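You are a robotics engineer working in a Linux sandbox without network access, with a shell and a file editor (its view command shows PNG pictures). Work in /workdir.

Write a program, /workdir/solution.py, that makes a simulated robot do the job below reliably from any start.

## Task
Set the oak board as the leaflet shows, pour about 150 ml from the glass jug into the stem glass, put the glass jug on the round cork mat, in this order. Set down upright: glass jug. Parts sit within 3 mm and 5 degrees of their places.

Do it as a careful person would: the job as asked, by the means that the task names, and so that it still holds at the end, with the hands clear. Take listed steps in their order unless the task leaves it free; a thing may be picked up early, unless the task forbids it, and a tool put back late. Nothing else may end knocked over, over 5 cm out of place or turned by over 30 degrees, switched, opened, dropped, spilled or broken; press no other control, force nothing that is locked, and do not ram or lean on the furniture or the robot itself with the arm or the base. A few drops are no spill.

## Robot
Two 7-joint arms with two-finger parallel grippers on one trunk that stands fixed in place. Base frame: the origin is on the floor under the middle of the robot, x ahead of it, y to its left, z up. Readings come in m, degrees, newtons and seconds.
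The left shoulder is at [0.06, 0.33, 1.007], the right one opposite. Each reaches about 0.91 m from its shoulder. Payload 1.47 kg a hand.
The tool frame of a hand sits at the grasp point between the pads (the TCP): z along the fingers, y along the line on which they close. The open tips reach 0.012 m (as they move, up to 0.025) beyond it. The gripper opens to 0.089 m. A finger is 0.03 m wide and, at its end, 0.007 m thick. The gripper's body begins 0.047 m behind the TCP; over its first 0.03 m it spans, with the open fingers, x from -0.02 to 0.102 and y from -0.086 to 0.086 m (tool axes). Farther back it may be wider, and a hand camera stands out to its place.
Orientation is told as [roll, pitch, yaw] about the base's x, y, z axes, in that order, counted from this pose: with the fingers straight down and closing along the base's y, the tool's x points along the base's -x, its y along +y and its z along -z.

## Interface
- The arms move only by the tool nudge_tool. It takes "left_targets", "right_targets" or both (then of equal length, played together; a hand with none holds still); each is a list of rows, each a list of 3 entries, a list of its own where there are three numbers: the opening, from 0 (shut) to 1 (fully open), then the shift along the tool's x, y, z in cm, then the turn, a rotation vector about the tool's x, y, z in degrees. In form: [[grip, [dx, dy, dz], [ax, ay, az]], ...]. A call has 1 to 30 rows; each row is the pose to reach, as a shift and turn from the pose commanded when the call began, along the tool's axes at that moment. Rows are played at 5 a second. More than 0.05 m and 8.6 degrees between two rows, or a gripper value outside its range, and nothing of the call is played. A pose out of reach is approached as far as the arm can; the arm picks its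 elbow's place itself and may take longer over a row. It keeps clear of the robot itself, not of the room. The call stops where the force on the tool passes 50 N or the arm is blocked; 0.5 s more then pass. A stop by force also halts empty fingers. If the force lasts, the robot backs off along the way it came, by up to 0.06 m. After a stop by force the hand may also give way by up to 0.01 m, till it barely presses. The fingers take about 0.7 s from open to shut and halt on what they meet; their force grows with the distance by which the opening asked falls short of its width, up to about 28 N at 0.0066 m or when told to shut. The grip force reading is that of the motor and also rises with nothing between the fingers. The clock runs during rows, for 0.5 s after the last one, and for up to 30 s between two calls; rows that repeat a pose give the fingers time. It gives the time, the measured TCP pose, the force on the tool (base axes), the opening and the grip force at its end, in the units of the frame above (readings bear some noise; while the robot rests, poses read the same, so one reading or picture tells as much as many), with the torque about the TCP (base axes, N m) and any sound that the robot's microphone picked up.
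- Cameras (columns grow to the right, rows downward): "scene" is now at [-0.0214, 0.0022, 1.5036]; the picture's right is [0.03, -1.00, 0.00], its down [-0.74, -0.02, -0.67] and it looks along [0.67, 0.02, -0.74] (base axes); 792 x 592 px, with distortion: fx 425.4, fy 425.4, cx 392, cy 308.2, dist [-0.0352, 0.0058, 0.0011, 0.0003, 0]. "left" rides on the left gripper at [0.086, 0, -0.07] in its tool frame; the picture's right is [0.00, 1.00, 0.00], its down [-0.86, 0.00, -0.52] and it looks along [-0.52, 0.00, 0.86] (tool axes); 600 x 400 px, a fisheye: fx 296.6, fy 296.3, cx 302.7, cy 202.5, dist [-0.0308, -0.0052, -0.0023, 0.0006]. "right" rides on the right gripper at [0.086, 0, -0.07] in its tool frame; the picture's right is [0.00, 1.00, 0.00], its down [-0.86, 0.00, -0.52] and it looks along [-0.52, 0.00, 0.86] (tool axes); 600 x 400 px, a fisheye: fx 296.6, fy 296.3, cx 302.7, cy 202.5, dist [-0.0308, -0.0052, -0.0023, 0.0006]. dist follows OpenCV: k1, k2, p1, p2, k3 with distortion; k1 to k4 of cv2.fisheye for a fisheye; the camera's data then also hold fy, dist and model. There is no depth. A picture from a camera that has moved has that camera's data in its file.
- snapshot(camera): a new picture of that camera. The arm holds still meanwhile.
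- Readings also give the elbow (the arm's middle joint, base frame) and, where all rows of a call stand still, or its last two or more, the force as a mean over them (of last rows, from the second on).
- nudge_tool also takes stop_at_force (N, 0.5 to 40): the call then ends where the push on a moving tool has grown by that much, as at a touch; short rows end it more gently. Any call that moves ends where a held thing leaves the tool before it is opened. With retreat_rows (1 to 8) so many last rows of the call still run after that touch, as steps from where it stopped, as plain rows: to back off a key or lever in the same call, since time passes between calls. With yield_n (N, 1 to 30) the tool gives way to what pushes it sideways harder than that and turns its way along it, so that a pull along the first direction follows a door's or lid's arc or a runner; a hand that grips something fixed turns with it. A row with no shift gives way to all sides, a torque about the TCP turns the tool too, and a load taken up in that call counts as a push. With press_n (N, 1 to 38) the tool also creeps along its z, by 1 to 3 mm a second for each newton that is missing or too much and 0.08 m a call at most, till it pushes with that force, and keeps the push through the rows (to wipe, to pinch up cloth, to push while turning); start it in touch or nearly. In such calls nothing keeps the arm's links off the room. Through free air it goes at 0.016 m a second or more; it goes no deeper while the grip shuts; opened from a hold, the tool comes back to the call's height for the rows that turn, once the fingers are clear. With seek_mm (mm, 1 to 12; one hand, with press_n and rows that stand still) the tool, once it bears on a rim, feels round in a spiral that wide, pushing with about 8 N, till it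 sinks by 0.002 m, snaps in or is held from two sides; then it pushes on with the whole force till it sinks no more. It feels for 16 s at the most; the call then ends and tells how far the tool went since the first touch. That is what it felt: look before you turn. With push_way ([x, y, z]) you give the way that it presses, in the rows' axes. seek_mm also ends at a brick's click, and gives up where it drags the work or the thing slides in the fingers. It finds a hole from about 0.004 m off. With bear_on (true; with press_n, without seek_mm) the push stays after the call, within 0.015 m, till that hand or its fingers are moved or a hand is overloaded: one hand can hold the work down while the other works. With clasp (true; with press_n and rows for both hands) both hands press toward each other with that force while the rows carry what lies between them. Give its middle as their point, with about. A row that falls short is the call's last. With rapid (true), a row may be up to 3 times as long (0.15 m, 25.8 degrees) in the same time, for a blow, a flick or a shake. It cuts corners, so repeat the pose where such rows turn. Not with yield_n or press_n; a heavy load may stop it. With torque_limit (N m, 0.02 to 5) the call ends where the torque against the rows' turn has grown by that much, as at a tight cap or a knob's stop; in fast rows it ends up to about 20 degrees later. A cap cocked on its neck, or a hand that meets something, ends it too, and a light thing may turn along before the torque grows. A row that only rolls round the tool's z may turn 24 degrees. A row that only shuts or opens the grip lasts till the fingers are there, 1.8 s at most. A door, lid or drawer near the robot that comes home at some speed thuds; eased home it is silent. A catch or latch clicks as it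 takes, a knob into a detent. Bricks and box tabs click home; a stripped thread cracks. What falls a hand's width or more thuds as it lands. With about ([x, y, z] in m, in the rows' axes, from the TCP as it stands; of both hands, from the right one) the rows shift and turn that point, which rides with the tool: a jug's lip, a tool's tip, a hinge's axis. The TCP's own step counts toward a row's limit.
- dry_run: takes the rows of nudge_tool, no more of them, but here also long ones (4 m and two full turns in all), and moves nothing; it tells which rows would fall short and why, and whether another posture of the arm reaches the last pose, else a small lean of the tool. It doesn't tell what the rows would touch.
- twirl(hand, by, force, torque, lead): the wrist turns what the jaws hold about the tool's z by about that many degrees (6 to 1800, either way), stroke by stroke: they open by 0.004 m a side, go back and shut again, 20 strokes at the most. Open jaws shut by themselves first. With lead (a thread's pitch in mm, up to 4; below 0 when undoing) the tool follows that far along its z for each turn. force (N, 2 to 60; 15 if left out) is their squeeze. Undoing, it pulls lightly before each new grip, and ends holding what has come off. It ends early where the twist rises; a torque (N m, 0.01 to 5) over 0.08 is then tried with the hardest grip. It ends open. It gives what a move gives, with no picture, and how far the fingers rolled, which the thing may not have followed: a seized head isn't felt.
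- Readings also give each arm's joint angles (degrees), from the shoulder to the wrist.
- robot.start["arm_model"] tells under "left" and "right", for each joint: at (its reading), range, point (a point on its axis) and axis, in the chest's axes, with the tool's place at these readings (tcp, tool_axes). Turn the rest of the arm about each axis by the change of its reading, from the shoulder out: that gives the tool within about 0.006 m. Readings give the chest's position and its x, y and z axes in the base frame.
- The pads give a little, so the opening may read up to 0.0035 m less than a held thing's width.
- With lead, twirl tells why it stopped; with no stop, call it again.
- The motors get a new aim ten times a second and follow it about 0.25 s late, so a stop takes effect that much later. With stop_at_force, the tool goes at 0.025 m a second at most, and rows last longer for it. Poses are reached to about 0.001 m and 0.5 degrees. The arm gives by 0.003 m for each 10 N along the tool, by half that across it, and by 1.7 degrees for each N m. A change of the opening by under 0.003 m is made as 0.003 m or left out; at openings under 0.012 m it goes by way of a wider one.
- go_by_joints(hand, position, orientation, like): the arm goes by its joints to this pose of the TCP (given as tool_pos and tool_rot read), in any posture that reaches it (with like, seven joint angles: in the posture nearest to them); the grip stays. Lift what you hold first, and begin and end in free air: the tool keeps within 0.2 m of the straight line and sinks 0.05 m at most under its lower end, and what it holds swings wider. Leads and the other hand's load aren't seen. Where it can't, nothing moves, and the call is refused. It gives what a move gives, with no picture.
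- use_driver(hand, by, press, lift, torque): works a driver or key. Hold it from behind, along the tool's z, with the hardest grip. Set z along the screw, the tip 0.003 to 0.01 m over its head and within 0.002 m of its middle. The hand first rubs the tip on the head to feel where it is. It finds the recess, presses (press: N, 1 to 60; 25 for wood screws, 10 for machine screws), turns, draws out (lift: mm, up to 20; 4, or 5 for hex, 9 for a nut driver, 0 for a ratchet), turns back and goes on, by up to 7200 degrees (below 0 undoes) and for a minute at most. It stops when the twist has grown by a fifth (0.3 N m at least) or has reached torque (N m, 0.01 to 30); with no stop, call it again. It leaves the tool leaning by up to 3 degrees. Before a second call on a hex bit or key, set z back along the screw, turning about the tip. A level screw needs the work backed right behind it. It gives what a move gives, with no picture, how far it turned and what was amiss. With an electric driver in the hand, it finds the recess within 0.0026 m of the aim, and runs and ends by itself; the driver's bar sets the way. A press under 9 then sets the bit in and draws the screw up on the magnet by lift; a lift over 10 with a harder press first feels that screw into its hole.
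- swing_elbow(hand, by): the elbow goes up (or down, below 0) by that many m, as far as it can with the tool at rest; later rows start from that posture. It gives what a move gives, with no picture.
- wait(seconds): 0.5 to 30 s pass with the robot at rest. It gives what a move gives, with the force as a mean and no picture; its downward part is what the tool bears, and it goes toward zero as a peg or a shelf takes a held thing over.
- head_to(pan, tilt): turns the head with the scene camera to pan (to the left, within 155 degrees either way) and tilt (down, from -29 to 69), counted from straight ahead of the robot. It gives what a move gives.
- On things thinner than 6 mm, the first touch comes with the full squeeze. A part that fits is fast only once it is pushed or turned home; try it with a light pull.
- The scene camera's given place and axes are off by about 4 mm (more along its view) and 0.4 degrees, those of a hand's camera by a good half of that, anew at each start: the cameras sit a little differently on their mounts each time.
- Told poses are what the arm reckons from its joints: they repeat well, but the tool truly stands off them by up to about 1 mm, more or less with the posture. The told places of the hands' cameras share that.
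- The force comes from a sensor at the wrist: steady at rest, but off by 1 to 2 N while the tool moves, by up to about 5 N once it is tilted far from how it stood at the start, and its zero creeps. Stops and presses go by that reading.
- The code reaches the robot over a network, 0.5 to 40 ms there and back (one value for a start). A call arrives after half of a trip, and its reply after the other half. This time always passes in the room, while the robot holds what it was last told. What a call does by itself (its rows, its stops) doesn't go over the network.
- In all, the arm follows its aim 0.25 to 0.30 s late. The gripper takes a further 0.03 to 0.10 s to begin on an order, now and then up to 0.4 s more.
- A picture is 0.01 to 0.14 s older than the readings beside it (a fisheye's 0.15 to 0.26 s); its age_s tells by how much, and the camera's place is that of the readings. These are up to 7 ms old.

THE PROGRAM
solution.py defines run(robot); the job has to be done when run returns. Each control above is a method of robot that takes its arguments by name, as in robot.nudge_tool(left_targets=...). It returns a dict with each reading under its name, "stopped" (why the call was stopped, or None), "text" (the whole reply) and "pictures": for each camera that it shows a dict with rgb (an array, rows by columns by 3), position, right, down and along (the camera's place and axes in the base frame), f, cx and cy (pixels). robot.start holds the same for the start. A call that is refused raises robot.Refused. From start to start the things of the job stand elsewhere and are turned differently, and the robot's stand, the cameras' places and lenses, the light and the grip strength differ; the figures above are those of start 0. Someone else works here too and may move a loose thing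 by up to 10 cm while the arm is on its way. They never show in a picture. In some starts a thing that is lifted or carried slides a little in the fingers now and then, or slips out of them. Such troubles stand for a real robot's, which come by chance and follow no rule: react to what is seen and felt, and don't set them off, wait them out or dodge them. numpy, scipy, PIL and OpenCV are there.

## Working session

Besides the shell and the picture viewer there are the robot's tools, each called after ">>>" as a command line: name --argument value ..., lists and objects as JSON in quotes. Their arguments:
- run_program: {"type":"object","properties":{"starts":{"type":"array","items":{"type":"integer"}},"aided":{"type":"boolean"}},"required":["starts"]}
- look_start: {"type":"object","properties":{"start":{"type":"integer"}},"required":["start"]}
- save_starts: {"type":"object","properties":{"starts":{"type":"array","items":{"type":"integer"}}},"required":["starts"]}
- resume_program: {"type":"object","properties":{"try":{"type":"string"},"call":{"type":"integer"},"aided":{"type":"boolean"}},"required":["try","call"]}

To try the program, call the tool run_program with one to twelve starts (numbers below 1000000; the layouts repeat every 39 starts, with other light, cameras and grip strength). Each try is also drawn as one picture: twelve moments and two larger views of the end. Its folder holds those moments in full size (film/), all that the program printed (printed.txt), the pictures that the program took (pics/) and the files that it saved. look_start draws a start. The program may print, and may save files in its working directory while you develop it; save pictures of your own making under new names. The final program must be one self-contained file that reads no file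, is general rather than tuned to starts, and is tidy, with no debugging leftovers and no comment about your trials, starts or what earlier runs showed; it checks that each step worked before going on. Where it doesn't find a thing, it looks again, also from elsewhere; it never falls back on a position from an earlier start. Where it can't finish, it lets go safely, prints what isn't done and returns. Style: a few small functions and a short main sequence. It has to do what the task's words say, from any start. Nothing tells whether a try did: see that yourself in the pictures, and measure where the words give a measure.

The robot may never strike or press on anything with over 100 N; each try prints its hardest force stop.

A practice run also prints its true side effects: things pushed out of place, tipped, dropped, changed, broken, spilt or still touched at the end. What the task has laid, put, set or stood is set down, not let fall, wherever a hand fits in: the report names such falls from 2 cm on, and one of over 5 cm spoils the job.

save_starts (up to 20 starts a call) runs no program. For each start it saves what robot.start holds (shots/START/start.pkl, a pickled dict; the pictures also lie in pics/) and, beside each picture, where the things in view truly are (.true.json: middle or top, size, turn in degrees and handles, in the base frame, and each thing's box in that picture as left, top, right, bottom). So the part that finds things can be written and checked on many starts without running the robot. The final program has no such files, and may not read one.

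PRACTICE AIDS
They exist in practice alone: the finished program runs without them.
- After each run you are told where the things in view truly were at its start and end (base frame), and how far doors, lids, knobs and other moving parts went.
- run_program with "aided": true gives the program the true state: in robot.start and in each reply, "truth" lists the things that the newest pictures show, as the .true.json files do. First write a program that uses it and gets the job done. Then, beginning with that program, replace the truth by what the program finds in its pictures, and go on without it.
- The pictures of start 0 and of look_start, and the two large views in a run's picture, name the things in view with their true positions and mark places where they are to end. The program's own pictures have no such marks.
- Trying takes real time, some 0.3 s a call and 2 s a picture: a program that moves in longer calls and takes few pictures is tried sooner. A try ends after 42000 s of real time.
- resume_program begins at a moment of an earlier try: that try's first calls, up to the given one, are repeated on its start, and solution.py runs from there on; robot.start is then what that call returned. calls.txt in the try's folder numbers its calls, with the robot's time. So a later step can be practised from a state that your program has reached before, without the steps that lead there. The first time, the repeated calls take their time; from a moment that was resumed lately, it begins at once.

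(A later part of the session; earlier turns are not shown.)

```bash
cd /workdir && cat src/40_table.py src/50_plan.py
```

```text
# ---------------------------------------------------------------- keeping track of the table

LEANS = turn("z", np.arange(9) * 45) @ turn("y", 8 * np.sign(np.arange(9)))  # the ways to stand in a hole


class Table:
    """The robot's picture of what stands where."""

    def __init__(self, robot):
        self.robot, self.arms = robot, [Arm(robot, "left"), Arm(robot, "right")]
        self.board, self.leaflet, self.cork = Board("board"), Leaflet("leaflet"), CorkMat("cork mat")
        self.mats = [GreyMat("left mat"), GreyMat("right mat")]
        self.scoop, self.glass, self.jug = Scoop("scoop"), Glass("glass"), Jug("jug")
        self.parts = [Jar("sesame jar"), Jar("hemp jar"), Jar("chia jar"), Dish("goji dish"), Strawberry("strawberry"),
                      self.scoop, self.glass, Straw("red straw", REDDER), Straw("green straw", GREENER)]
        self.flats, self.loose = [*self.mats, self.cork, self.board], [self.jug, *self.parts]
        self.perches, self.head_error, self.setbacks = {}, np.eye(4), 0

    def other(self, arm):
        return self.arms[arm is self.arms[0]]

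    def holder(self, thing):
        return next((arm for arm in self.arms if arm.held is thing), None)

    def nearest(self, place):
        """The arm on that side, unless it is busy."""
        return min(self.arms, key=lambda arm: (arm.held is not None, -arm.outward * place[1]))

    def standing(self):
        """The loose things that are neither held nor in the board."""
        return [thing for thing in self.loose if thing.pose is not None and not self.holder(thing) and not self.board.takes(thing)]

    def props(self):
        """The small stands on which the rods lay at first."""
        return [Solid(shift(*(perch @ shift(z=z))[:2, 3], TABLE + 0.01) @ turn("z", np.degrees(np.arctan2(perch[1, 2], perch[0, 2]))),
                      (0.005, 0.011, 0.01)) for thing, perch in self.perches.items() for z in thing.props]

    def floor(self):
        return [Solid(shift(1.2, 0, TABLE - 0.2), (1, 1, 0.2)), *self.props(), *(s for flat in self.flats for s in flat.solids())]

    def uprights(self, *without):
        return [solid for thing in (self.leaflet, *self.loose) if thing not in without and not self.holder(thing)
                for solid in thing.solids()]

    def solids(self, arm):
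        """All that an arm has to keep clear of. Tall things that aren't found yet count with all the room they may take,
        and things that stand loose get a wide berth."""
        unknown = [solid for thing, solid in ((self.glass, Solid(shift(0.8, 0, TABLE), (0.55, 1, 0.18))),
                                              (self.leaflet, Solid(shift(1, 0, TABLE), (0.38, 0.4, 0.28)))) if thing.pose is None]
        berths = [Solid(pose(place=middle), (0.1, middle[2] - TABLE - 0.018), True)
                  for middle in (thing.middle(thing.pose) for thing in self.standing())]
        return self.floor() + self.uprights() + self.other(arm).solids() + unknown + berths

    def spots(self, centre, radius, thing, step=0.008):
        """Points on whatever is the ground round the centre, where nothing else stands."""
        across = np.arange(-radius, radius, step)
        spots = np.column_stack(grid(centre[0] + across, centre[1] + across, TABLE))
        spots = spots[(spots[:, 0] > 0.22) & (spots[:, 0] < 1)]
        if thing in self.loose:
            for flat in self.flats:
                spots[clearance(flat.solids(), np.insert(spots, 3, 0.001, 1)[:, None]) < 0, 2] = TABLE + flat.height
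            spots = spots[clearance(self.uprights(thing), np.insert(spots + (0, 0, 0.015), 3, 0.004, 1)[:, None]) > 0]
            spots = spots[distance(Solid(self.leaflet.pose @ shift(y=0.2), (0.21, 0.2, 0.1)), spots) > 0.02]
        return spots

    def parking(self, thing):
        """Some poses in which the thing would rest on a mat with room round it; the cork mat is not for the jug yet, nor for what rolls."""
        across, dice = np.linspace(-0.07, 0.07, 7), self.arms[0].dice
        spots = np.vstack([carry(mat.pose, np.column_stack(grid(across, across, mat.height))) for mat in self.mats]
                          + [self.cork.seat(thing)[:3, 3]] * (thing is not self.jug and not thing.props))
        poses = (pose(place=spots)[:, None] @ thing.ways()).reshape(-1, 4, 4)
        poses = poses @ turn("z", dice.uniform(0, 360, len(poses)))
        room = clearance(self.uprights(thing) + self.props(), carry_balls(poses, thing.balls()))
        cost = 0.05 * apart(poses, thing.pose)[0] - room - 0.005 * (tilt_of(poses) < 1) + dice.uniform(0, 0.02, len(poses))
        return poses[room > 0.015][np.argsort(cost[room > 0.015])[:60]]

    def find(self, thing, views, centre, radius):
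        hunches = [] if thing.pose is None else [thing.pose]
        hunches += [self.board.seat(thing)] if thing in self.parts else []
        views = [self.bare(view, thing) for view in views] if thing in self.flats else views
        placed, share = thing.search(views, self.spots(centre, radius, thing, 0.008 if thing in self.loose else 0.012), hunches)
        score = thing.score(views, placed)
        found = min(share, score) > 0.22 and share + score > 0.32 + 1.35 * thing.plain
        if found:
            riders = [part for part in self.parts if thing is self.board and part.pose is not None and thing.takes(part)]
            thing.pose = placed
            for part in riders:
                part.pose = thing.seat(part)
        return found

    def rest(self, *arms):
        for arm in arms or self.arms:
            arm.rest(self.solids(arm))

    def overview(self):
        self.rest()
        view = View(self.robot.snapshot(camera="scene")["pictures"]["scene"])
        view.pose = view.pose @ self.head_error
        for arm in self.arms:
            arm.mask(view)
        return view

    def look_round(self, spot, reach=0.37, elevations=(58, 58, 58), base=None, thing=None):
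        """Pictures of a spot from several sides; of a thing at its place on a base, they are set true by that base."""
        arm, views = self.nearest(spot), []
        self.rest(self.other(arm))
        for elevation in elevations:
            view = arm.peek(spot, reach, elevation, self.solids(arm), [spot - earlier.pose[:3, 3] for earlier in views])
            self.other(arm).mask(view)
            if base:
                view.pose, view.hole = inv(self.anchor([view], base)) @ view.pose, base.hole(thing)
            views.append(view)
        return views

    def survey(self):
        """Find everything: the board from the head, then each side of it from the hands."""
        self.robot.head_to(pan=0, tilt=52)
        above = self.overview()
        if not self.find(self.board, [above], (0.65, 0), 0.3):
            self.seek(self.board)
        centre = self.board.pose[:3, 3]
        sides = [centre + (-0.09, 0.35 * arm.outward, 0.03) for arm in self.arms]
        close = [self.look_round(side) for side in sides]
        self.board.pose, _ = self.board.fit(close[0] + close[1], self.board.pose, WIDE)
        error, _ = align([(above, self.board.shape)], lambda x, *_: inv(above.pose @ nudge_of(x)) @ self.board.pose,
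                         [0.004] * 3 + [0.4] * 3, WIDE)
        above.pose, self.head_error = above.pose @ nudge_of(error), self.head_error @ nudge_of(error)
        both = [above] + close[0] + close[1]
        where = {self.mats[0]: (close[0], sides[0], 0.2), self.mats[1]: (close[1], sides[1], 0.2),
                 self.leaflet: (both, centre + (0.15, 0, 0), 0.17), self.cork: (both, centre - (0.2, 0, 0), 0.25)}
        for thing in (*where, *self.loose):
            side = int(not isinstance(thing, (Jug, Glass, Straw)))
            if not self.find(thing, *where.get(thing, ([above] + close[side], sides[side], 0.33))):
                self.seek(thing)
            self.perches[thing] = thing.pose
        return True

    def seek(self, thing):
        """Look for a thing from above: where it was last, then all over the table."""
        last = [] if thing.pose is None else [thing.middle(thing.pose)[:2]]
        for x, y in (*last, (0.55, 0), (0.6, 0.4), (0.6, -0.4)):
            views = self.look_round(np.array([x, y, TABLE + 0.03]))
            if self.find(thing, views + [self.overview()], (x, y), 0.33):
                return
        raise Trouble(f"the {thing.name} is nowhere to be seen")

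    def follow(self, thing, views, loose=1.0, hunches=()):
        """Correct a thing's pose from new views. Tells whether they show it there."""
        placed, share = thing.best_fit(views, (thing.pose, *hunches), loose)
        if share > thing.plain:
            thing.pose = placed
        return share > thing.plain

    def bare(self, view, thing):
        """The view without what the other loose things may hide of this one."""
        view = copy(view)
        view.free = view.free.copy()
        for other in self.loose:
            arm = self.holder(other)
            if other is not thing and other.pose is not None:
                view.hide(carry_balls(arm.tool @ arm.hold if arm else other.pose, other.balls()))
        return view

    def review(self, views):
        """Check that the loose things which these views show from near by are still in their places."""
        for thing in self.standing():
            near = [self.bare(view, thing) for view in views if apart(view.pose, thing.pose)[0] < 0.45]
            near = [view for view in near if view.shows(carry(thing.pose, thing.shape.probes[1])).mean() > 0.8]
            if near:
                placed, share = Thing.fit(thing, near, thing.pose, loose=0.5 * LEVEL)
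                if share + likeness(thing.shape, near, placed) < 0.35:
                    raise Trouble(f"the {thing.name} is no longer where it was", thing)

    def anchor(self, views, base):
        """The motion by which the base shows off its place in views of one hand: the error of that hand."""
        sights = [(self.bare(view, base), base.shape) for view in views if base]
        if sum(len(trace(view, shape, inv(view.pose) @ base.pose)[0]) for view, shape in sights) < 45:
            return np.eye(4)
        x, share = align(sights, lambda x, view, _: inv(view.pose) @ base.pose @ nudge_of(x),
                         (0.002, 0.002, 0.001, 0.15, 0.15, 0.4), WIDE)
        if share < 0.2 or norm(x[:3]) > 0.007:
            raise Trouble(f"the {base.name} was not seen in its place", base)
        return base.pose @ nudge_of(x) @ inv(base.pose)

    def inspect(self, thing, base=None):
        """Look closely at a thing; near its place on the base, at how it stands to that."""
        for _ in range(3):
            near = base if base and norm((thing.pose - base.seat(thing))[:2, 3]) < 0.02 else None
            views = self.look_round(thing.middle(thing.pose), 0.14 + thing.height / 2, (35, 35, 65), near, thing)
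            seen = self.follow(thing, views, hunches=base.seat(thing) @ LEANS if near and thing.props else ())
            if seen and near or self.find(thing, views, thing.middle(thing.pose), 0.05) or seen:
                thing.study(views)
                if norm(thing.middle(thing.pose) - thing.middle(self.perches[thing])) < 0.012:
                    self.perches[thing] = thing.pose
                return self.review(views)
            self.seek(thing)
        raise Trouble(f"the {thing.name} does not show in close views")


class Watch:
    """Both hands' cameras on a held thing; the other hand's stands at the side, to see it sag and swing between the pads."""

    def __init__(self, table, arm, base, error=np.eye(4)):
        self.table, self.arm, self.helper, self.hole = table, arm, table.other(arm), base and base.hole(arm.held)
        view = self.helper.peek(arm.foot(), 0.12 + arm.held.height / 3, 20, table.solids(self.helper), arm.tool[:3, :3:2].T)
        arm.mask(view)
        self.post, self.shown = error @ inv(table.anchor([view], base)) @ view.pose, False

    def has_slid(self, slack=0.0):
        """Whether an end of the thing is seen further than slack from where it should be. If so, what is seen counts."""
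        arm, thing, views = self.arm, self.arm.held, [self.arm.look(), self.helper.look()]
        arm.mask(views[1])
        views[1].pose, views[0].hole, views[1].hole = self.post, self.hole, self.hole
        sag, swing = grid((0, -0.006, -0.012, -0.018), (0, -6, 6)) if slack else np.zeros((2, 1))
        seen, share = thing.best_fit([self.table.bare(view, thing) for view in views], shift(z=sag) @ arm.tool @ turn("y", swing) @ arm.hold)
        self.shown = share > thing.plain
        slid = self.shown and norm(carry(seen - arm.tool @ arm.hold, np.outer((0, thing.height), (0, 0, 1))), axis=1).max() > slack
        if slid:
            arm.hold = inv(arm.tool) @ seen
        return slid


# ---------------------------------------------------------------- choosing grips and ways

SPINS = turn("z", np.arange(0, 360, 15))
BACK, RISE, LIFT = shift(z=-0.06), shift(z=0.07), shift(z=0.12)
Plan = namedtuple("Plan", "cost arm width placed grasp posture")


def way_in(grasps):
    """From above, along the fingers to the grasps, then straight up. Setting down goes the other way."""
    return np.concatenate([[RISE @ grasps @ BACK], steps([RISE @ grasps @ BACK, grasps @ BACK, grasps, LIFT @ grasps], 0.031)])


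def way_over(start, end):
    """The corners of a way over the top of all that stands on the board."""
    start, end = np.broadcast_arrays(start, end)
    return [start, *(shift(z=TABLE + 0.31 - low[..., 2, 3]) @ low for low in (start, end)), end]


def appraise(table, arm, thing, width, paths, posture=None):
    """What each path costs (infinite if the arm can't follow it freely), and the posture to begin it in."""
    floor, uprights = table.floor(), table.uprights(thing)
    hand = np.vstack([hand_balls(width)[np.r_[:9, 17:26]], hand_balls(width + SLACK)])
    hand[:, 3] += 0.005 * (hand[:, 3] > 0.02)
    cost, starts, live = np.zeros(paths.shape[1]), np.zeros((paths.shape[1], 7)), np.arange(paths.shape[1])
    for step in np.argsort(paths[:, 0, 2, 3]):
        balls = carry_balls(paths[step, live], hand)
        gap = np.where(clearance(floor, balls, 0.002) > 0.001, clearance(uprights, balls), 0)
        cost[live] = np.maximum(cost[live], (0.03 if step in (0, len(paths) - 1) else 0.012) / np.maximum(gap, 1e-6))
        live = live[gap > 0.003]
    out = np.full(len(cost), np.inf)
    if len(live):
        if posture is None:
            q, reached = arm.chain.postures(paths[0, live], 3)
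            posture = q[np.arange(len(q)), np.argmin(np.where(reached, arm.chain.strain(q), np.inf), 1)]
        starts[live] = posture
        trail, good = arm.chain.follow(starts[live], paths[:, live])
        good &= arm.gap(trail[::2], floor + uprights, hand[-3:]).min(0) > 0.02
        out[live] = np.where(good, cost[live] + arm.chain.strain(trail).max(0), np.inf)
    return out + arm.dice.uniform(0, 0.7 * table.setbacks, len(out)), starts  # after setbacks, other ways get their turn


def carrying(table, arm, width, grasps, placed, tools):
    """What it costs to carry the jug upright to paths of tool poses (steps by grasps by choices) and along them,
    from where it is placed, or else from where the hand is."""
    first = arm.tool[None, None, None] if placed is None else way_in(placed @ grasps[:, None])
    paths = np.concatenate([first + 0 * tools[0], steps(way_over(first[-1], tools[0]), 0.03, 8), tools])
    cost, _ = appraise(table, arm, table.jug, width, paths.reshape(len(paths), -1, 4, 4), arm.q if placed is None else None)
    return cost.reshape(len(grasps), -1)


def stand_off(thing, width, grasps):
    """How far over the floor of its hole a thing has to be let go, since the fingers don't fit in."""
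    balls = carry_balls(grasps, hand_balls(width))
    return np.clip(HOLE_DEPTH + 0.002 - (balls[..., 2] - balls[..., 3]).min(-1), 0.002, thing.drop)


def setting_down(table, thing, goals, arm, width, grasps, placed=None):
    """For each grasp and goal: what it costs to set the thing down so, and the posture to begin that in."""
    drops = stand_off(thing, width, grasps)[:, None]
    tools = shift(z=drops) @ goals @ grasps[:, None]
    across = 2 * np.maximum(0, 0.2 + arm.outward * tools[..., 1, 2])  # the other hand needs room to watch
    if thing is table.jug:
        return across + carrying(table, arm, width, grasps, placed, way_in(tools)[::-1]), None
    tools = tools.reshape(-1, 4, 4)
    _, first, back = np.unique(np.round(tools * 2000).astype(int), axis=0, return_index=True, return_inverse=True)
    cost, starts = appraise(table, arm, thing, width, way_in(tools[first])[::-1])
    back = back.reshape(len(grasps), -1)
    return across + cost[back] + 150 * drops, starts[back]


def pour_poses(glass, headings, tilts):
    """The jug at these tilts, with its lip over the glass."""
    back, up = np.interp(tilts, (0, 30), (0.06, 0.008)), np.interp(tilts, (30, 45, 60, 85), (0.065, 0.042, 0.029, 0.018))
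    tipped = shift(-back, 0, glass.height + up) @ turn("y", tilts) @ shift(-0.045, 0, -Jug.height)
    return pose(place=glass.pose[:3, 3]) @ turn("z", headings) @ tipped[:, None]


def pouring(table, arm, width, grasps, placed=None):
    """For each grasp and heading of the spout: what it costs to pour so and go on to the cork mat, and the heading."""
    jug, headings = table.jug, np.arange(0, 360, 15)
    jugs = pour_poses(table.glass, headings, np.arange(0, 90, 6))
    gap = clearance(table.uprights(jug, table.glass), carry_balls(jugs, jug.balls())).min(0)
    free, steady = gap > 0.008, (np.abs(grasps[:, 1, 1]) < 0.4) & (grasps[:, 2, 2] > -0.55)  # else it swings between the pads
    cost = np.full((len(grasps), free.sum()), np.inf)
    if free.any() and steady.any():
        last = setting_down(table, jug, table.cork.seat(jug) @ SPINS, arm, width, grasps[steady], placed)[0].min(1, keepdims=True)
        tools = jugs[:, None, free] @ grasps[steady, None]
        cost[steady] = carrying(table, arm, width, grasps[steady], placed, tools) + 0.012 / gap[free] + 0.3 * last
    return cost, headings[free]


def grasps_of(thing, placed, hold):
    """The grips from all sides, one of them the top side, without those where the hand meets the thing itself."""
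    top = turn("z", np.degrees(np.arctan2(*-placed[2, 1::-1])) * (tilt_of(placed) > 5))
    grasps = (top @ SPINS[:, None] @ hold.tools).reshape(-1, 4, 4)
    free = clearance(thing.body, carry_balls(grasps, hand_balls(hold.width))) > -0.001
    for back in (0, 0.015, 0.03):
        free &= clearance(thing.body, carry_balls(grasps @ shift(z=-back), hand_balls(hold.width + SLACK))) > 0.002
    return grasps[free]


def plan_pick(table, thing, lying, afterwards, makeshifts=()):
    """The best way to take the thing from where it is lying; afterwards tells what the rest then costs."""
    best = Plan(np.inf, *[None] * 5)
    near = table.nearest(lying[:3, 3])
    for arm, hold in product((near, table.other(near)), (*thing.holds, *makeshifts)):
        for placed in lying @ thing.ends:
            grasps = grasps_of(thing, placed, hold)
            cost, starts = appraise(table, arm, thing, hold.width, way_in(placed @ grasps))
            cost += 1.5 * (hold is not thing.holds[0])
            able = np.flatnonzero(cost < best.cost)
            if len(able):
                cost[able] += afterwards(arm, hold.width, grasps[able], placed)[0].min(1)
                i = np.argmin(cost)
                best = min(best, Plan(cost[i], arm, hold.width, placed, grasps[i], starts[i]), key=lambda plan: plan.cost)
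        if best.cost < 4:
            break
    return best


def plan_guiding(table, thing, sides, goal):
    """How to take a standing thing at its top from one of those sides and move it to the goal, or part of the way; and the steps of that."""
    grasps, near = (turn("z", sides)[:, None] @ thing.top.tools).reshape(-1, 4, 4), table.nearest(thing.pose[:3, 3])
    whole = np.array([thing.pose, *steps([thing.pose, goal], angle=5)])
    for part, arm in product((1, 2, 4), (near, table.other(near))):
        way = whole[:1 + max(1, len(whole) // part)]
        tools = way[:, None] @ grasps
        cost, starts = appraise(table, arm, thing, thing.top.width, np.concatenate([way_in(tools[0])[:-4], tools, way_in(tools[-1])[-5::-1]]))
        i = np.argmin(cost)
        if np.isfinite(cost[i]):
            return Plan(cost[i], arm, thing.top.width, thing.pose, grasps[i], starts[i]), inv(thing.pose) @ way
    raise Trouble(f"no way to the top of the {thing.name}")
```

```bash
cd /workdir && cat src/60_job.py; cat devlog.py; cat build.sh
```

```text
# ---------------------------------------------------------------- handling

HOPS = turn("z", 137.5 * np.arange(16)) @ shift(0.00045 * np.arange(16) ** 0.5)  # a spiral round the aim


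def seize(table, thing, plan):
    """Go up to the thing, see that it is still there, and grip it."""
    arm, thing.pose = plan.arm, plan.placed
    table.rest(table.other(arm))
    arm.jump([plan.posture], table.solids(arm))
    arm.grip(plan.width + SLACK)
    arm.move(thing.pose @ plan.grasp @ BACK, stop_at_force=6)
    arm.wait()
    before, views = arm.tool, [arm.look()]
    if not table.follow(thing, views, 0.3 * LEVEL) and not table.board.takes(thing):
        raise Trouble(f"the {thing.name} is no longer where it was", thing)
    table.review(views)
    try:
        arm.move(thing.pose @ plan.grasp, length=0.005, stop_at_force=5)
        arm.close_on(thing, plan.width, plan.grasp)
    except Trouble:
        arm.move(before, length=0.008)
        raise


def take(table, thing, plan):
    """Grip the thing and lift it; of a softly held one, see that it comes along."""
    arm = plan.arm
    seize(table, thing, plan)
    arm.move(shift(z=0.015) @ arm.tool, length=0.004)
    if arm.opening:
        seen, _ = thing.best_fit([arm.look()], (arm.tool @ arm.hold, thing.pose), 0.3)
        if thing.middle(seen)[2] < thing.middle(thing.pose)[2] + 0.006:
            let_go(arm, thing.pose)
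            raise Trouble(f"the {thing.name} did not come along")
    arm.move(LIFT @ thing.pose @ plan.grasp, length=0.012)


def bring(table, arm, goals):
    """Carry the held thing over the goal that comes easiest, and give that; None if the arm reaches none."""
    cost, postures = setting_down(table, arm.held, goals, arm, arm.width, inv(arm.hold)[None])
    best = np.argmin(cost)
    if np.isinf(cost.min()):
        return None
    table.rest(table.other(arm))
    if arm.held is table.jug:
        arm.move(*way_over(arm.tool, LIFT @ goals[best] @ inv(arm.hold)), length=0.012, angle=3)
    else:
        arm.jump(postures[:, best], table.solids(arm))
    return goals[best]


def hover(arm, goal, height):
    arm.move(shift(z=height) @ goal @ inv(arm.hold), length=0.012, stop_at_force=5)
    arm.wait()


def aim(table, arm, goal, base):
    """Come down over the goal with the hand's camera on the base. Gives the error of that hand."""
    views = []
    for height in (0.11, 0.075, 0.04):
        hover(arm, goal, height)
        views.append(arm.look())
    return table.anchor(views, base)


def dip(arm, watch, mouth):
    """Lower the held part some way into its hole. Tells whether it went in.
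    A firmly held part stops the hand where it meets the rim; a softly held one slides up in the fingers."""
    arm.steer(np.r_[mouth[:2], max(mouth[2], arm.foot()[2]) + 0.003])
    for depth in (0.003, 0.009):
        arm.steer(mouth - (0, 0, depth), 0.0008, stop_at_force=2.5)
        if arm.opening:
            watch.has_slid()
        if arm.foot()[2] > mouth[2] - 0.7 * depth:
            return False
    return True


def enter_hole(arm, watch, goal):
    """Find the hole by dips close round the aim. A softly held part has to be in sight for that."""
    for _ in range(2 if watch else 0):
        hover(arm, goal, HOLE_DEPTH + 0.012)
        watch.has_slid()
    mouths = (goal @ shift(z=HOLE_DEPTH) @ HOPS)[:, :3, 3]
    return (not arm.opening or watch.shown) and any(dip(arm, watch, mouth) for mouth in mouths)


def release(arm, goal):
    """Lower the held thing until it bears, and let go. A firm grip feels that; a soft one lets it slide."""
    foot = np.r_[arm.foot()[:2], goal[2, 3] + stand_off(arm.held, arm.width, inv(arm.hold))]
    beyond = 0.001 if arm.opening else 0.03
    if all(arm.steer(foot - (0, 0, beyond), 0.0012, stop_at_force=force) > beyond + short for force, short in ((2, 0.003), (3, 0.02))):
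        raise Trouble(f"the {arm.held.name} does not go down")
    let_go(arm, goal)


def let_go(arm, placed):
    """Open the fingers, first only so far that they still keep the thing from toppling, and draw back.
    If it has sagged between them, they go down to where they took it, lest it hang on them."""
    arm.held.pose, arm.held, width = placed, None, arm.width
    sag = 0 if arm.opening else arm.foot()[2] - placed[2, 3]
    arm.grip(width + 0.005)
    if sag > 0.003:
        arm.steer(arm.foot() - (0, 0, sag), stop_at_force=3)
    for _ in range(3):
        arm.wait()
    arm.grip(width + SLACK)
    arm.move(arm.tool @ BACK, length=0.008)
    arm.move(RISE @ arm.tool)
    arm.grip(FULL_OPENING)


def set_down(table, arm, goals, base=None):
    """Set the held thing down at one of the goals; precisely, if they lie on a base. Tells whether that worked."""
    for slack in (0.005, 0.007, 0.01, 0.015):
        goal = bring(table, arm, goals)
        if goal is None:
            break
        error = aim(table, arm, goal, base)
        hover(arm, error @ goal, 0.04)
        watch = arm.held.props and Watch(table, arm, base, error)
        slid = watch and watch.has_slid(slack)
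        ready = not slid and (base is not table.board or arm.held.drop or enter_hole(arm, watch, error @ goal))
        table.rest(table.other(arm))
        if ready:
            release(arm, error @ goal)
            return True
        arm.move(shift(z=0.09) @ arm.tool, length=0.012)
        if not slid:
            break
    return False


def put_aside(table, arm):
    """Set the held thing down on a free spot or where it was; if it hangs so that nothing else will do, a little aslant."""
    spots, across = (*table.parking(arm.held), arm.held.pose), np.radians(arm.hold[1, :3])
    if not any(set_down(table, arm, spot @ SPINS @ pose(slant * across)) for slant in (0, 5, -5, 10, -10) for spot in spots):
        raise Trouble(f"no place to put the {arm.held.name} aside")


def fetch(table, thing, afterwards):
    """Take the thing so that the rest can be done. Where it lies badly for that, only set it down in a better way."""
    plan = plan_pick(table, thing, thing.pose, afterwards)
    if plan.arm:
        return take(table, thing, plan)
    for spot in table.parking(thing):
        if plan_pick(table, thing, spot, afterwards).cost < 8:
            goals = spot[None] if thing is table.jug else spot @ SPINS
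            plan = plan_pick(table, thing, thing.pose, partial(setting_down, table, thing, goals), thing.makeshifts)
            if plan.arm:
                take(table, thing, plan)
                return set_down(table, plan.arm, goals)
    raise Trouble(f"no way to take the {thing.name}")


def guide(table, thing, sides, goal):
    """Take a thing that stands in its hole at the top, from one of those sides, and move it toward the goal."""
    plan, way = plan_guiding(table, thing, sides, goal)
    seize(table, thing, plan)
    plan.arm.move(*(thing.pose @ way @ inv(thing.pose) @ plan.arm.tool), length=0.002)
    let_go(plan.arm, thing.pose @ way[-1])


# ---------------------------------------------------------------- the job

PORTION, ROUNDS, SETBACKS = 150, 30, 8  # millilitres; the most rounds and setbacks for one step


def put(table, thing, base):
    """One round of putting a thing at its place. Tells whether it is seen to be there."""
    arm = table.holder(thing)
    if arm and not set_down(table, arm, base.seat(thing) @ SPINS, base):
        put_aside(table, arm)
    table.inspect(thing, base)
    if base.seats(thing):
        return True
    seat = base.seat(thing)
    if isinstance(thing, Straw) and base.takes(thing):  # it leans in its hole: stand it on its foot
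        sides = table.arms[0].dice.uniform(0, 360, 14)
        guide(table, thing, sides, pose(rotvec_of(upright(thing.pose)), seat[:3, 3] - (0, 0, 0.0015)))
    else:
        fetch(table, thing, partial(setting_down, table, thing, seat @ SPINS))


def face(table, scoop):
    """One round of setting the scoop and turning it in its hole, from above, until it opens to the front."""
    if not put(table, scoop, table.board):
        return False
    wrong = np.degrees(rotvec_of(inv(scoop.pose) @ table.board.seat(scoop))[2])
    if abs(wrong) < 3:
        return True
    guide(table, scoop, (-15, 0, 15, 165, 180, 195), scoop.pose @ turn("z", wrong))


def pour(table):
    """One round of pouring. Tells whether enough is in the glass."""
    jug, glass, arm = table.jug, table.glass, table.holder(table.jug)
    if not table.board.takes(glass):
        raise Trouble("the glass is not in its place", glass)
    if not arm:
        table.inspect(jug)
        fetch(table, jug, partial(pouring, table))
        return False
    cost, headings = pouring(table, arm, arm.width, inv(arm.hold)[None])
    if np.isinf(cost.min()):
        return put_aside(table, arm)

    def tools(tilts):
        return pour_poses(glass, headings[np.argmin(cost)], tilts)[:, 0] @ inv(arm.hold)

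    watcher = table.other(arm)
    table.rest(watcher)
    arm.move(*way_over(arm.tool, tools([0])[0]), length=0.012, angle=3)
    swept = carry_balls(tools([30, 60, 90]), np.vstack([hand_balls(arm.width)[-7:], arm.load()]))
    view = watcher.peek(glass.pose[:3, 3] + (0, 0, 0.125), 0.19, 12, table.solids(watcher) + as_solids(swept))
    if not table.follow(glass, [view], 0.2 * LEVEL):
        table.inspect(glass)
        return False
    jug.shape = jug.drained
    return tip(arm, tools, lambda: glass.filling(watcher.look()))


def tip(arm, tools, filling):
    """Tip the jug until the portion is in the glass, then right it. A stream that dries up comes back
    in a gush, so the jug keeps turning all the time."""
    tilt, lacking = 0, PORTION - filling()
    try:
        while lacking > 12 and tilt < 92:
            tilt, before = max(40, tilt + 0.7), tilt
            stopped = arm.play(tools(np.linspace(before, tilt, 2 + int(tilt - before) // 2)[1:]))
            if stopped:
                raise Trouble(f"the jug can't be tipped ({stopped})")
            lacking = PORTION - filling()
    finally:
        if arm.held:
            arm.play(tools(np.linspace(tilt, 0, 25)[1:]))
    return PORTION - filling() < 20


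def recover(table, stray):
    """Lift the hands clear, and look for what has strayed."""
    for arm in table.arms:
        if arm.tool[2, 3] < TABLE + 0.2:
            arm.play(steps([arm.tool, shift(z=TABLE + 0.21 - arm.tool[2, 3]) @ arm.tool], 0.01))
        if not arm.held and arm.opening < FULL_OPENING:
            arm.grip(FULL_OPENING)
    if stray in table.parts and table.board.takes(stray):
        table.inspect(stray, table.board)
    elif stray:
        table.seek(stray)


def persist(table, step):
    """Repeat a step until it is done. Tells whether it is."""
    last, table.setbacks = None, 0
    for _ in range(ROUNDS):
        try:
            if last:
                recover(table, getattr(last, "stray", None))
            if step():
                return True
            last = None
        except (Trouble, table.robot.Refused) as trouble:
            print(f"Trouble: {trouble}")
            last, table.setbacks = trouble, table.setbacks + 1
        if table.setbacks == SETBACKS:
            break
    return False


def clear_hands(table):
    """Set down whatever is still held, and take the arms out of the way."""
    for arm in table.arms:
        if arm.held:
            put_aside(table, arm)
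    table.rest()
    return True


def run(robot):
    table = Table(robot)
    job = {"find everything": table.survey,
           **{f"set the {part.name}": partial(put, table, part, table.board) for part in table.parts},
           "pour 150 ml": partial(pour, table),
           "put the jug on the cork mat": partial(put, table, table.jug, table.cork),
           "see that the straws still stand": lambda: all(put(table, straw, table.board) for straw in table.parts[-2:])}
    job["set the scoop"] = partial(face, table, table.scoop)
    while job and persist(table, next(iter(job.values()))):
        del job[next(iter(job))]
    persist(table, partial(clear_hands, table))
    print("Not done: " + ", ".join(job) if job else "Done.")


# ---- dev logging tail
import pickle as _pk, time as _tm, traceback as _tb
np.set_printoptions(precision=2,suppress=True,linewidth=200)
_LOG=dict(views=[],fits=[]);_ST=dict(n=0,t=0)
_T0=_tm.time()
def log(*a):
    with open('log.txt','a') as f: _print('[%d %.0f]'%(_ST['n'],_ST['t']),*a,file=f)
class _Proxy:
    def __init__(s,r): s._r=r;s.start=r.start;s.Refused=r.Refused
    def __getattr__(s,n):
        f=getattr(s._r,n)
        def g(**k):
            _ST['n']+=1
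            if _tm.time()-_T0>4500: raise RuntimeError('real time is up')
            try: r=f(**k)
            except s.Refused as e: _ST['n']-=1;log('REFUSED',n,e);raise
            _ST['k']=_ST.get('k',-1)+(n=='snapshot')
            _ST['t']=r.get('time',_ST['t']);_ST['last']=r
            if 'truth' in r and n=='snapshot': _ST['truth']=r['truth'];_moved(r)
            if n!='snapshot':
                rest=[l for l in r['text'].split('\n') if l.split(':')[0] not in r]
                if r.get('stopped') or 'sound' in r['text'] or 'reach' in r['text']: log(' ',n,{a:b for a,b in k.items() if 'targets' not in a and n=='nudge_tool'},r.get('stopped'),'|',' '.join(rest)[:150],r.get('sound',''))
            return r
        return g
_vi=View.__init__
def _vinit(s,p): _vi(s,p);s.n=_ST['n'];s.k=_ST.get('k',-1);s.truth=_ST.get('truth');_LOG['views'].append(None);s.slot=len(_LOG['views'])-1;_LIVE.add(s)
import weakref as _wr
_LIVE=_wr.WeakSet()
def _vdel(s):
    if s.slot is not None: _LOG['views'][s.slot]=(s.n,s.k,s.pose,np.packbits(s.free>.5),s.truth)
View.__del__=_vdel
View.__init__=_vinit
def keep(name,views,shape,P):
    _LOG['fits'].append((_ST['n'],name,P,[(v.n,v.pose,np.float32(trace(v,shape,inv(v.pose)@P)[1:3])) for v in views]))
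def tilt(P): return np.degrees(np.arccos(np.clip(P[2,2],-1,1)))
_KEY={'glass':'stem glass','goji dish':'goji','board':'oak','left mat':'grey','right mat':'grey','red straw':'red paper','green straw':'green paper'}
def terr(t,P):
    x=[x for x in _ST.get('truth',[]) if _KEY.get(t.name,t.name.split()[0]) in x['name']];m=t.middle(P)
    if not x: return 'at %s tilt %.1f'%(np.round(m*1000,1),tilt(P))
    x=min(x,key=lambda x:norm(m-x.get('centre',x.get('top'))))
    return 'err %s tilt %.1f/%.0f'%(np.round(1000*(m-x.get('centre',x.get('top'))),1),tilt(P),x.get('tilt',0))
def _wrap(name):
    f=getattr(Table,name)
    def g(s,thing,views,*a,**k):
        t0=_tm.process_time();ok=f(s,thing,views,*a,**k)
        if thing.pose is None: log(name,thing.name,'NOT FOUND');return ok
        keep(thing.name,views,thing.shape,thing.pose)
        log(name,thing.name,bool(ok),'score %.2f share %.2f'%(thing.score(views,thing.pose),Thing.fit(thing,views,thing.pose,(1.2,))[1]),terr(thing,thing.pose),'%.1fs'%(_tm.process_time()-t0));return ok
    setattr(Table,name,g)
_wrap('find');_wrap('follow')
_WAS={}
def _moved(r):
    for x in r['truth']:
        if 'grey' in x['name'] or 'top' in x: continue
        c=np.array(x.get('centre',x.get('top')));w=_WAS.get(x['name']);_WAS[x['name']]=c,_ST['n']
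        if w and norm(c-w[0])>.003 and _ST.get('busy','?') not in x['name']: log('MOVED',x['name'],1000*(c-w[0]),'since',w[1],'tilt',x.get('tilt'))
_pp=plan_pick
def plan_pick(table,thing,*a):
    t0=_tm.process_time();p=_pp(table,thing,*a)
    if p.arm and a[0] is thing.pose: log('plan',thing.name,'cost %.2f'%p.cost,p.arm.side,p.width,'pitch %.0f'%np.degrees(np.arcsin(np.clip(-p.grasp[2,2],-1,1))),'camup %.1f'%p.grasp[2,0],'z %.3f'%p.grasp[2,3],np.round(np.degrees(p.posture)),'%.1fs'%(_tm.process_time()-t0))
    return p
def _after(cls,name,fn,pre=lambda *a,**k:None):
    f=getattr(cls,name)
    def g(*a,**k):
        b=pre(*a,**k);r=f(*a,**k)
        try: fn(r,b,*a,**k)
        except Exception as e: log('LOGERR',name,repr(e))
        return r
    setattr(cls,name,g)
_al=align
def align(*a,**k):
    r=_al(*a,**k);_ST['share']=r[1];return r
def _d(T): return '%s %s'%(np.round(1000*T[:3,3],1),np.round(np.degrees(rotvec_of(T)),1))
_lr=Table.look_round
def _lr2(*a,**k): _ST['views']=v=_lr(*a,**k);return v
Table.look_round=_lr2
def _held(a):
    x=[x for x in _ST.get('truth',[]) if _KEY.get(a.held.name,a.held.name.split()[0]) in x['name']]
    return (1000*carry(inv(a.tool),np.array([x[0]['centre']]))[0],x[0]['tilt']) if x else (np.full(3,np.nan),np.nan)
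_bf=Thing.best_fit
def _bf2(t,V,*a): r=_bf(t,V,*a);_ST['bf']=V,*r;return r
Thing.best_fit=_bf2
def _wa(r,B,w,slack=0):
    a=w.arm;V,P,sh=_ST['bf'];keep('watch '+a.held.name,V,a.held.shape,P);c,_=_held(a);_LOG.setdefault('watch',[]).append((_ST['n'],a.held.name,a.tool,B,P,[(v.n,v.pose,np.packbits(v.free>.5),v.hole) for v in V],slack,c-_ST['c0']))
    d=carry(inv(a.tool),V[1].pose[None,:3,3])[0]
    log('watch','ADOPT' if r and slack else '' if w.shown else 'UNSEEN',np.round(1000*(P-B)[:3,3],1),'%.1fdeg'%np.degrees(norm((P-B)[:3,2])),'sh %.2f'%sh,terr(a.held,P),*(['SLID',np.round(c-_ST['c0'])] if norm(c-_ST['c0'])>2.5 else []),'side %.1f %.2f'%(abs(unit(d)[1]),norm(d)) if slack else '')
_after(Watch,'has_slid',_wa,lambda w,*a:w.arm.tool@w.arm.hold)
_dip=dip
def dip(a,w,m):
    H=a.hold;r=_dip(a,w,m);log('DIP',r,np.round(1000*(a.foot()-m),1),'slide %.1f'%(1000*(inv(H)@a.hold)[2,3]));return r
_lg=let_go
def let_go(a,w):
    if 'paper' not in _ST.get('busy',''): return _lg(a,w)
    out=[]
    def see(): a.look();out.extend([x['tilt'] for x in _ST.get('truth',[]) if _ST['busy'] in x['name']])
    def pl(*x,**k): r=Arm.play(a,*x,**k);see();return r
    see();a.play=pl
    try: _lg(a,w)
    finally: del a.play;log('letgo tilts',out)
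def _an(r,b,t,views,base):
    if base: keep(base.name,views[-1:],base.shape,r@base.pose);log('anchor',len(views),_d(inv(base.pose)@r@base.pose),'%.2f'%_ST['share'])
_after(Table,'anchor',_an)
def _dc(v):
    w=View.__new__(View);w.__dict__.update(v.__dict__);w.slot=None;return w
copy=_dc
_SQ=[]
def _sq(r,b,a):
    if 'close_on' in (sys._getframe(2).f_code.co_name,sys._getframe(3).f_code.co_name):
        _SQ.append(a.squeeze)
        if len(_SQ)==3: log('squeeze asked %.1f got %.1f F'%(1000*a.opening,1000*a.width),*_SQ);_SQ.clear()
_after(Arm,'wait',_sq)
import sys
_pt=plan_guiding
def plan_guiding(t,s,a,g): r=_pt(t,s,a,g);log('GUIDE %.1f'%apart(s.pose,g)[1],'cost %.1f'%r[0].cost,r[0].arm.side);return r
_ps=persist
def persist(t,step):
    _ST['bad']=0
    try: r=_ps(t,step)
    except StopIteration: r=False
    nm=getattr(step,'func',step).__name__+' '+' '.join(x.name for x in getattr(step,'args',())[1:2])
    log('STEP',nm,r)
    if not r: print('FAILED',nm);_ps(t,partial(clear_hands,t))
    return r or not ('glass' in nm or 'pour' in nm)
_eh=enter_hole
def enter_hole(*a):
    r=_eh(*a);log('ENTER',r);return r
def _se(r,b,f,t):
    if sys._getframe(2).f_code.co_name!='put': return
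    apart(f.seat(t),t.pose)[0]<.03 and log('SEATS' if r else 'not seated',t.name,*([_d(inv(f.seat(t))@t.pose),terr(t,f.seat(t))] if apart(f.seat(t),t.pose)[0]<.03 else []))
    if r: _ST['busy']='?'
_after(Flat,'seats',_se)
def _co(r,b,a,t,w,g): _ST['busy']=_KEY.get(t.name,t.name.split()[0]);keep('ref '+t.name,[a.look()],t.shape,a.tool@a.hold);_ST['c0']=_held(a)[0];log('closed %.1f F %.1f'%(1000*a.width,a.squeeze))
_after(Arm,'close_on',_co)
_after(Arm,'steer',lambda r,b,a,foot,*_,**k:sys._getframe(2).f_code.co_name!='dip' and log('steer off',np.round(1000*((a.tool@a.hold)[:3,3]-foot),1),_ST['last'].get(a.side+'_mean force')))
_after(Glass,'filling',lambda r,b,g,v:log('filling %.0f'%r,[x['tilt'] for x in _ST.get('truth',[]) if 'jug' in x['name']],'%.1f'%_ST['t'],_ST['last'].get('left_force')))
_print=print
def print(*a):
    log('PRINT',*a);_ST['bad']=_ST.get('bad',0)+(1 if 'nowhere' in a[0] or 'no way' in a[0] else .19)
    if _ST['bad']>1: _ST['bad']=0;raise StopIteration
    a[0].startswith('Trouble') or _print(*a)
_run=run
def run(robot):
    try: _run(_Proxy(robot))
    except Exception as e: log(_tb.format_exc());_print('CRASH',repr(e))
    finally:
        for v in list(_LIVE): _vdel(v)
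        _pk.dump(_LOG,open('log.pkl','wb'))
#!/bin/sh
# build.sh [dev tails...]
cd /workdir; cat src/*.py "$@" > solution.py; python3 solution.py && wc -l solution.py
```

```bash
cd /workdir && cat t.py td.py | head -70; sed -i 's/_T0>4500/_T0>8500/' devlog.py; grep -n "_T0" devlog.py; cat sm.sh tr.sh
```

```text
"""t.py [starts]: the whole job on the fake robot"""
import os;os.environ['OMP_NUM_THREADS']='1';os.environ['OPENBLAS_NUM_THREADS']='1'
import glob,sys
for _f in sorted(glob.glob('/workdir/src/*.py')): exec(compile(open(_f).read(),_f,'exec'))
exec(open('fake.py').read())
def one(n):
    import io,contextlib,traceback
    G=globals();stub(n);r=Fake(n);t0=time.time();out=io.StringIO();tk=take;pp=plan_pick;N=[0]
    def take2(table,thing,p):
        print('%s%s:%s%.1f%s'%(thing.name[:3],'(%d)'%N[0] if N[0]>1 else '',p.arm.side[0],p.cost,'' if p.width==thing.holds[0].width else '*'),end=' ');N[0]=0;return tk(table,thing,p)
    def pp2(*a): N[0]+=1;return pp(*a)
    G['take']=take2;G['plan_pick']=pp2;G['tip']=lambda *a:True
    G['persist']=lambda table,step:any(step() for _ in range(8))
    if os.environ.get('ONLY'):
        pt=put
        def put2(table,thing,base):
            if any(k in thing.name for k in os.environ['ONLY'].split(',')): return pt(table,thing,base)
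            thing.pose=base.seat(thing);return True
        G['put']=put2
        if 'jug' not in os.environ['ONLY']: G['pour']=lambda t:True
    with contextlib.redirect_stdout(out):
        try: run(r)
        except Trouble as e: print('TROUBLE',e,[f.name for f in traceback.extract_tb(e.__traceback__)][4:])
        except Exception as e: print('CRASH',repr(e)[:100],[(f.name,f.lineno) for f in traceback.extract_tb(e.__traceback__)][-3:])
    return '%d [%.0fs %dp cpu %.0f] '%(n,r.t,r.pics,time.time()-t0)+out.getvalue().strip().replace('Done.','')
if __name__=='__main__':
    from multiprocessing import Pool
    for l in Pool(2,maxtasksperchild=1).imap(one,[int(a) for a in sys.argv[1:]] or range(39)): print(l,flush=True)
"""td.py start: the dev build (solution.py with devlog) on the fake robot: catches wrapper errors"""
import os,sys;os.environ['OMP_NUM_THREADS']='1'
src=open('/workdir/solution.py').read();i=src.index('# ---- dev');exec(compile(src[:i],'solution','exec'))
exec(open('/workdir/fake.py').read());n=int(sys.argv[1]);stub(n)
trace=lambda *a:[np.zeros((99,3)),np.zeros((99,2)),np.zeros((99,2)),np.zeros((99,3))]
exec(compile(src[i:],'tail','exec'))
os.chdir('/tmp');open('log.txt','w');r=Fake(n);rp=r.reply;TT=list(truth_of(n).values());r.reply=lambda:dict(rp(),truth=TT)
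_Proxy.bw=r.bw;run(r);os.system("grep 'LOGERR\\|Trouble\\|Error\\|File' log.txt|cut -c1-150|uniq -f2|head -20;grep -c STEP.*True log.txt")
7:_T0=_tm.time()
16:            if _tm.time()-_T0>8500: raise RuntimeError('real time is up')
#!/bin/sh
# sm.sh RUN : dips per part, straw tilts after release, last filling
for d in /workdir/runs/$1*; do echo "${d##*start}: $(awk '/\] plan /{n=substr($4,1,3);if(n==p)printf("+");p=n} /DIP/{d++} /ENTER/{printf("%s%d%s ",n,d,($4=="True"?"":"F"));d=0} /ADOPT/{printf("A ")} /GUIDE/{printf("g")} /letgo/{x=$NF;gsub(/\]/,"",x);x+=0;if(x>90)x=180-x;printf("(%s)",x)} /\] filling/{f=$4} END{printf(" pour %s ",f)}' $d/log.txt | cut -c1-${W:-200})"; done
#!/bin/sh
for d in /workdir/runs/$1*; do echo "== ${d##*start}: $(grep "STEP\|Trouble" $d/log.txt | sed 's/^\[\([0-9]*\) [0-9]*\]/\1/;s/PRINT Trouble: the //;s/PRINT Trouble: //;s/is no longer where it was/gone/;s/was not seen in its place/notseen/;s/is nowhere to be seen/nowhere/' | grep -v "STEP.*True" | awk '{k=$0;sub(/^[0-9]* /,"",k); if(k==p){n++}else{if(n>1)printf("x%d",n);printf("; %s",substr($0,1,60));n=1;p=k}} END{if(n>1)printf("x%d",n)}')"; done
```

```bash
cd /workdir && (time timeout 550 python3 td.py 7) 2>&1 | tail -15
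```

```text
14
Done.

real	0m53.681s
user	0m52.524s
sys	0m1.043s
```

```bash
cd /workdir && ./build.sh devlog.py && (timeout 550 python3 td.py 7 2>&1 | tail -8) ; timeout 480 python3 t.py 4 9 11 19 23 36 2>&1 | cut -c1-260
```

```text
1757 solution.py
14
Done.
4 [960s 157p cpu 79] ses:r1.2 hem:r1.2 chi:r1.2 goj:r1.2 str:r3.9 sco:r1.6 gla:l2.8 red:l3.3 gre:l1.7 jug(6):l2.7* jug:l4.5 
9 [960s 157p cpu 75] ses:r1.2 hem:r1.2 chi:r1.2 goj:r1.2 str:r3.8 sco:r2.0 gla:l1.5 red:l3.5 gre:l1.7 jug(3):l3.5* jug:l3.8 
11 [983s 157p cpu 75] ses:r2.1 hem:r1.4 chi:r1.3 goj:r1.3 str:l3.9 sco:r1.4 gla:l3.1 red:l3.3 gre:l1.8 jug(12):l3.8* jug:l4.8 
19 [1004s 165p cpu 71] ses:r2.0 hem:r1.2 chi:r1.2 goj:r1.2 str(13):r5.9 str:r3.9 sco:r1.8 gla:l2.5 red:l3.7 gre:l2.1 jug(4):l2.8* jug:l3.6 
23 [953s 157p cpu 58] ses:r1.2 hem:r1.2 chi:r1.3 goj:r1.2 str:l3.9 sco:r1.4 gla:l3.0 red:l3.4 gre:l1.9 jug(3):l2.7* jug:l3.8 
36 [960s 157p cpu 64] ses:r1.2 hem:r1.2 chi:r1.2 goj:r1.3 str:r3.8 sco:r1.9 gla:l3.5 red:l3.1 gre:l1.9 jug(7):l2.8* jug:l3.9 
```

```bash
cd /workdir; tail -3 solution.py
```

```text
    finally:
        for v in list(_LIVE): _vdel(v)
        _pk.dump(_LOG,open('log.pkl','wb'))
```

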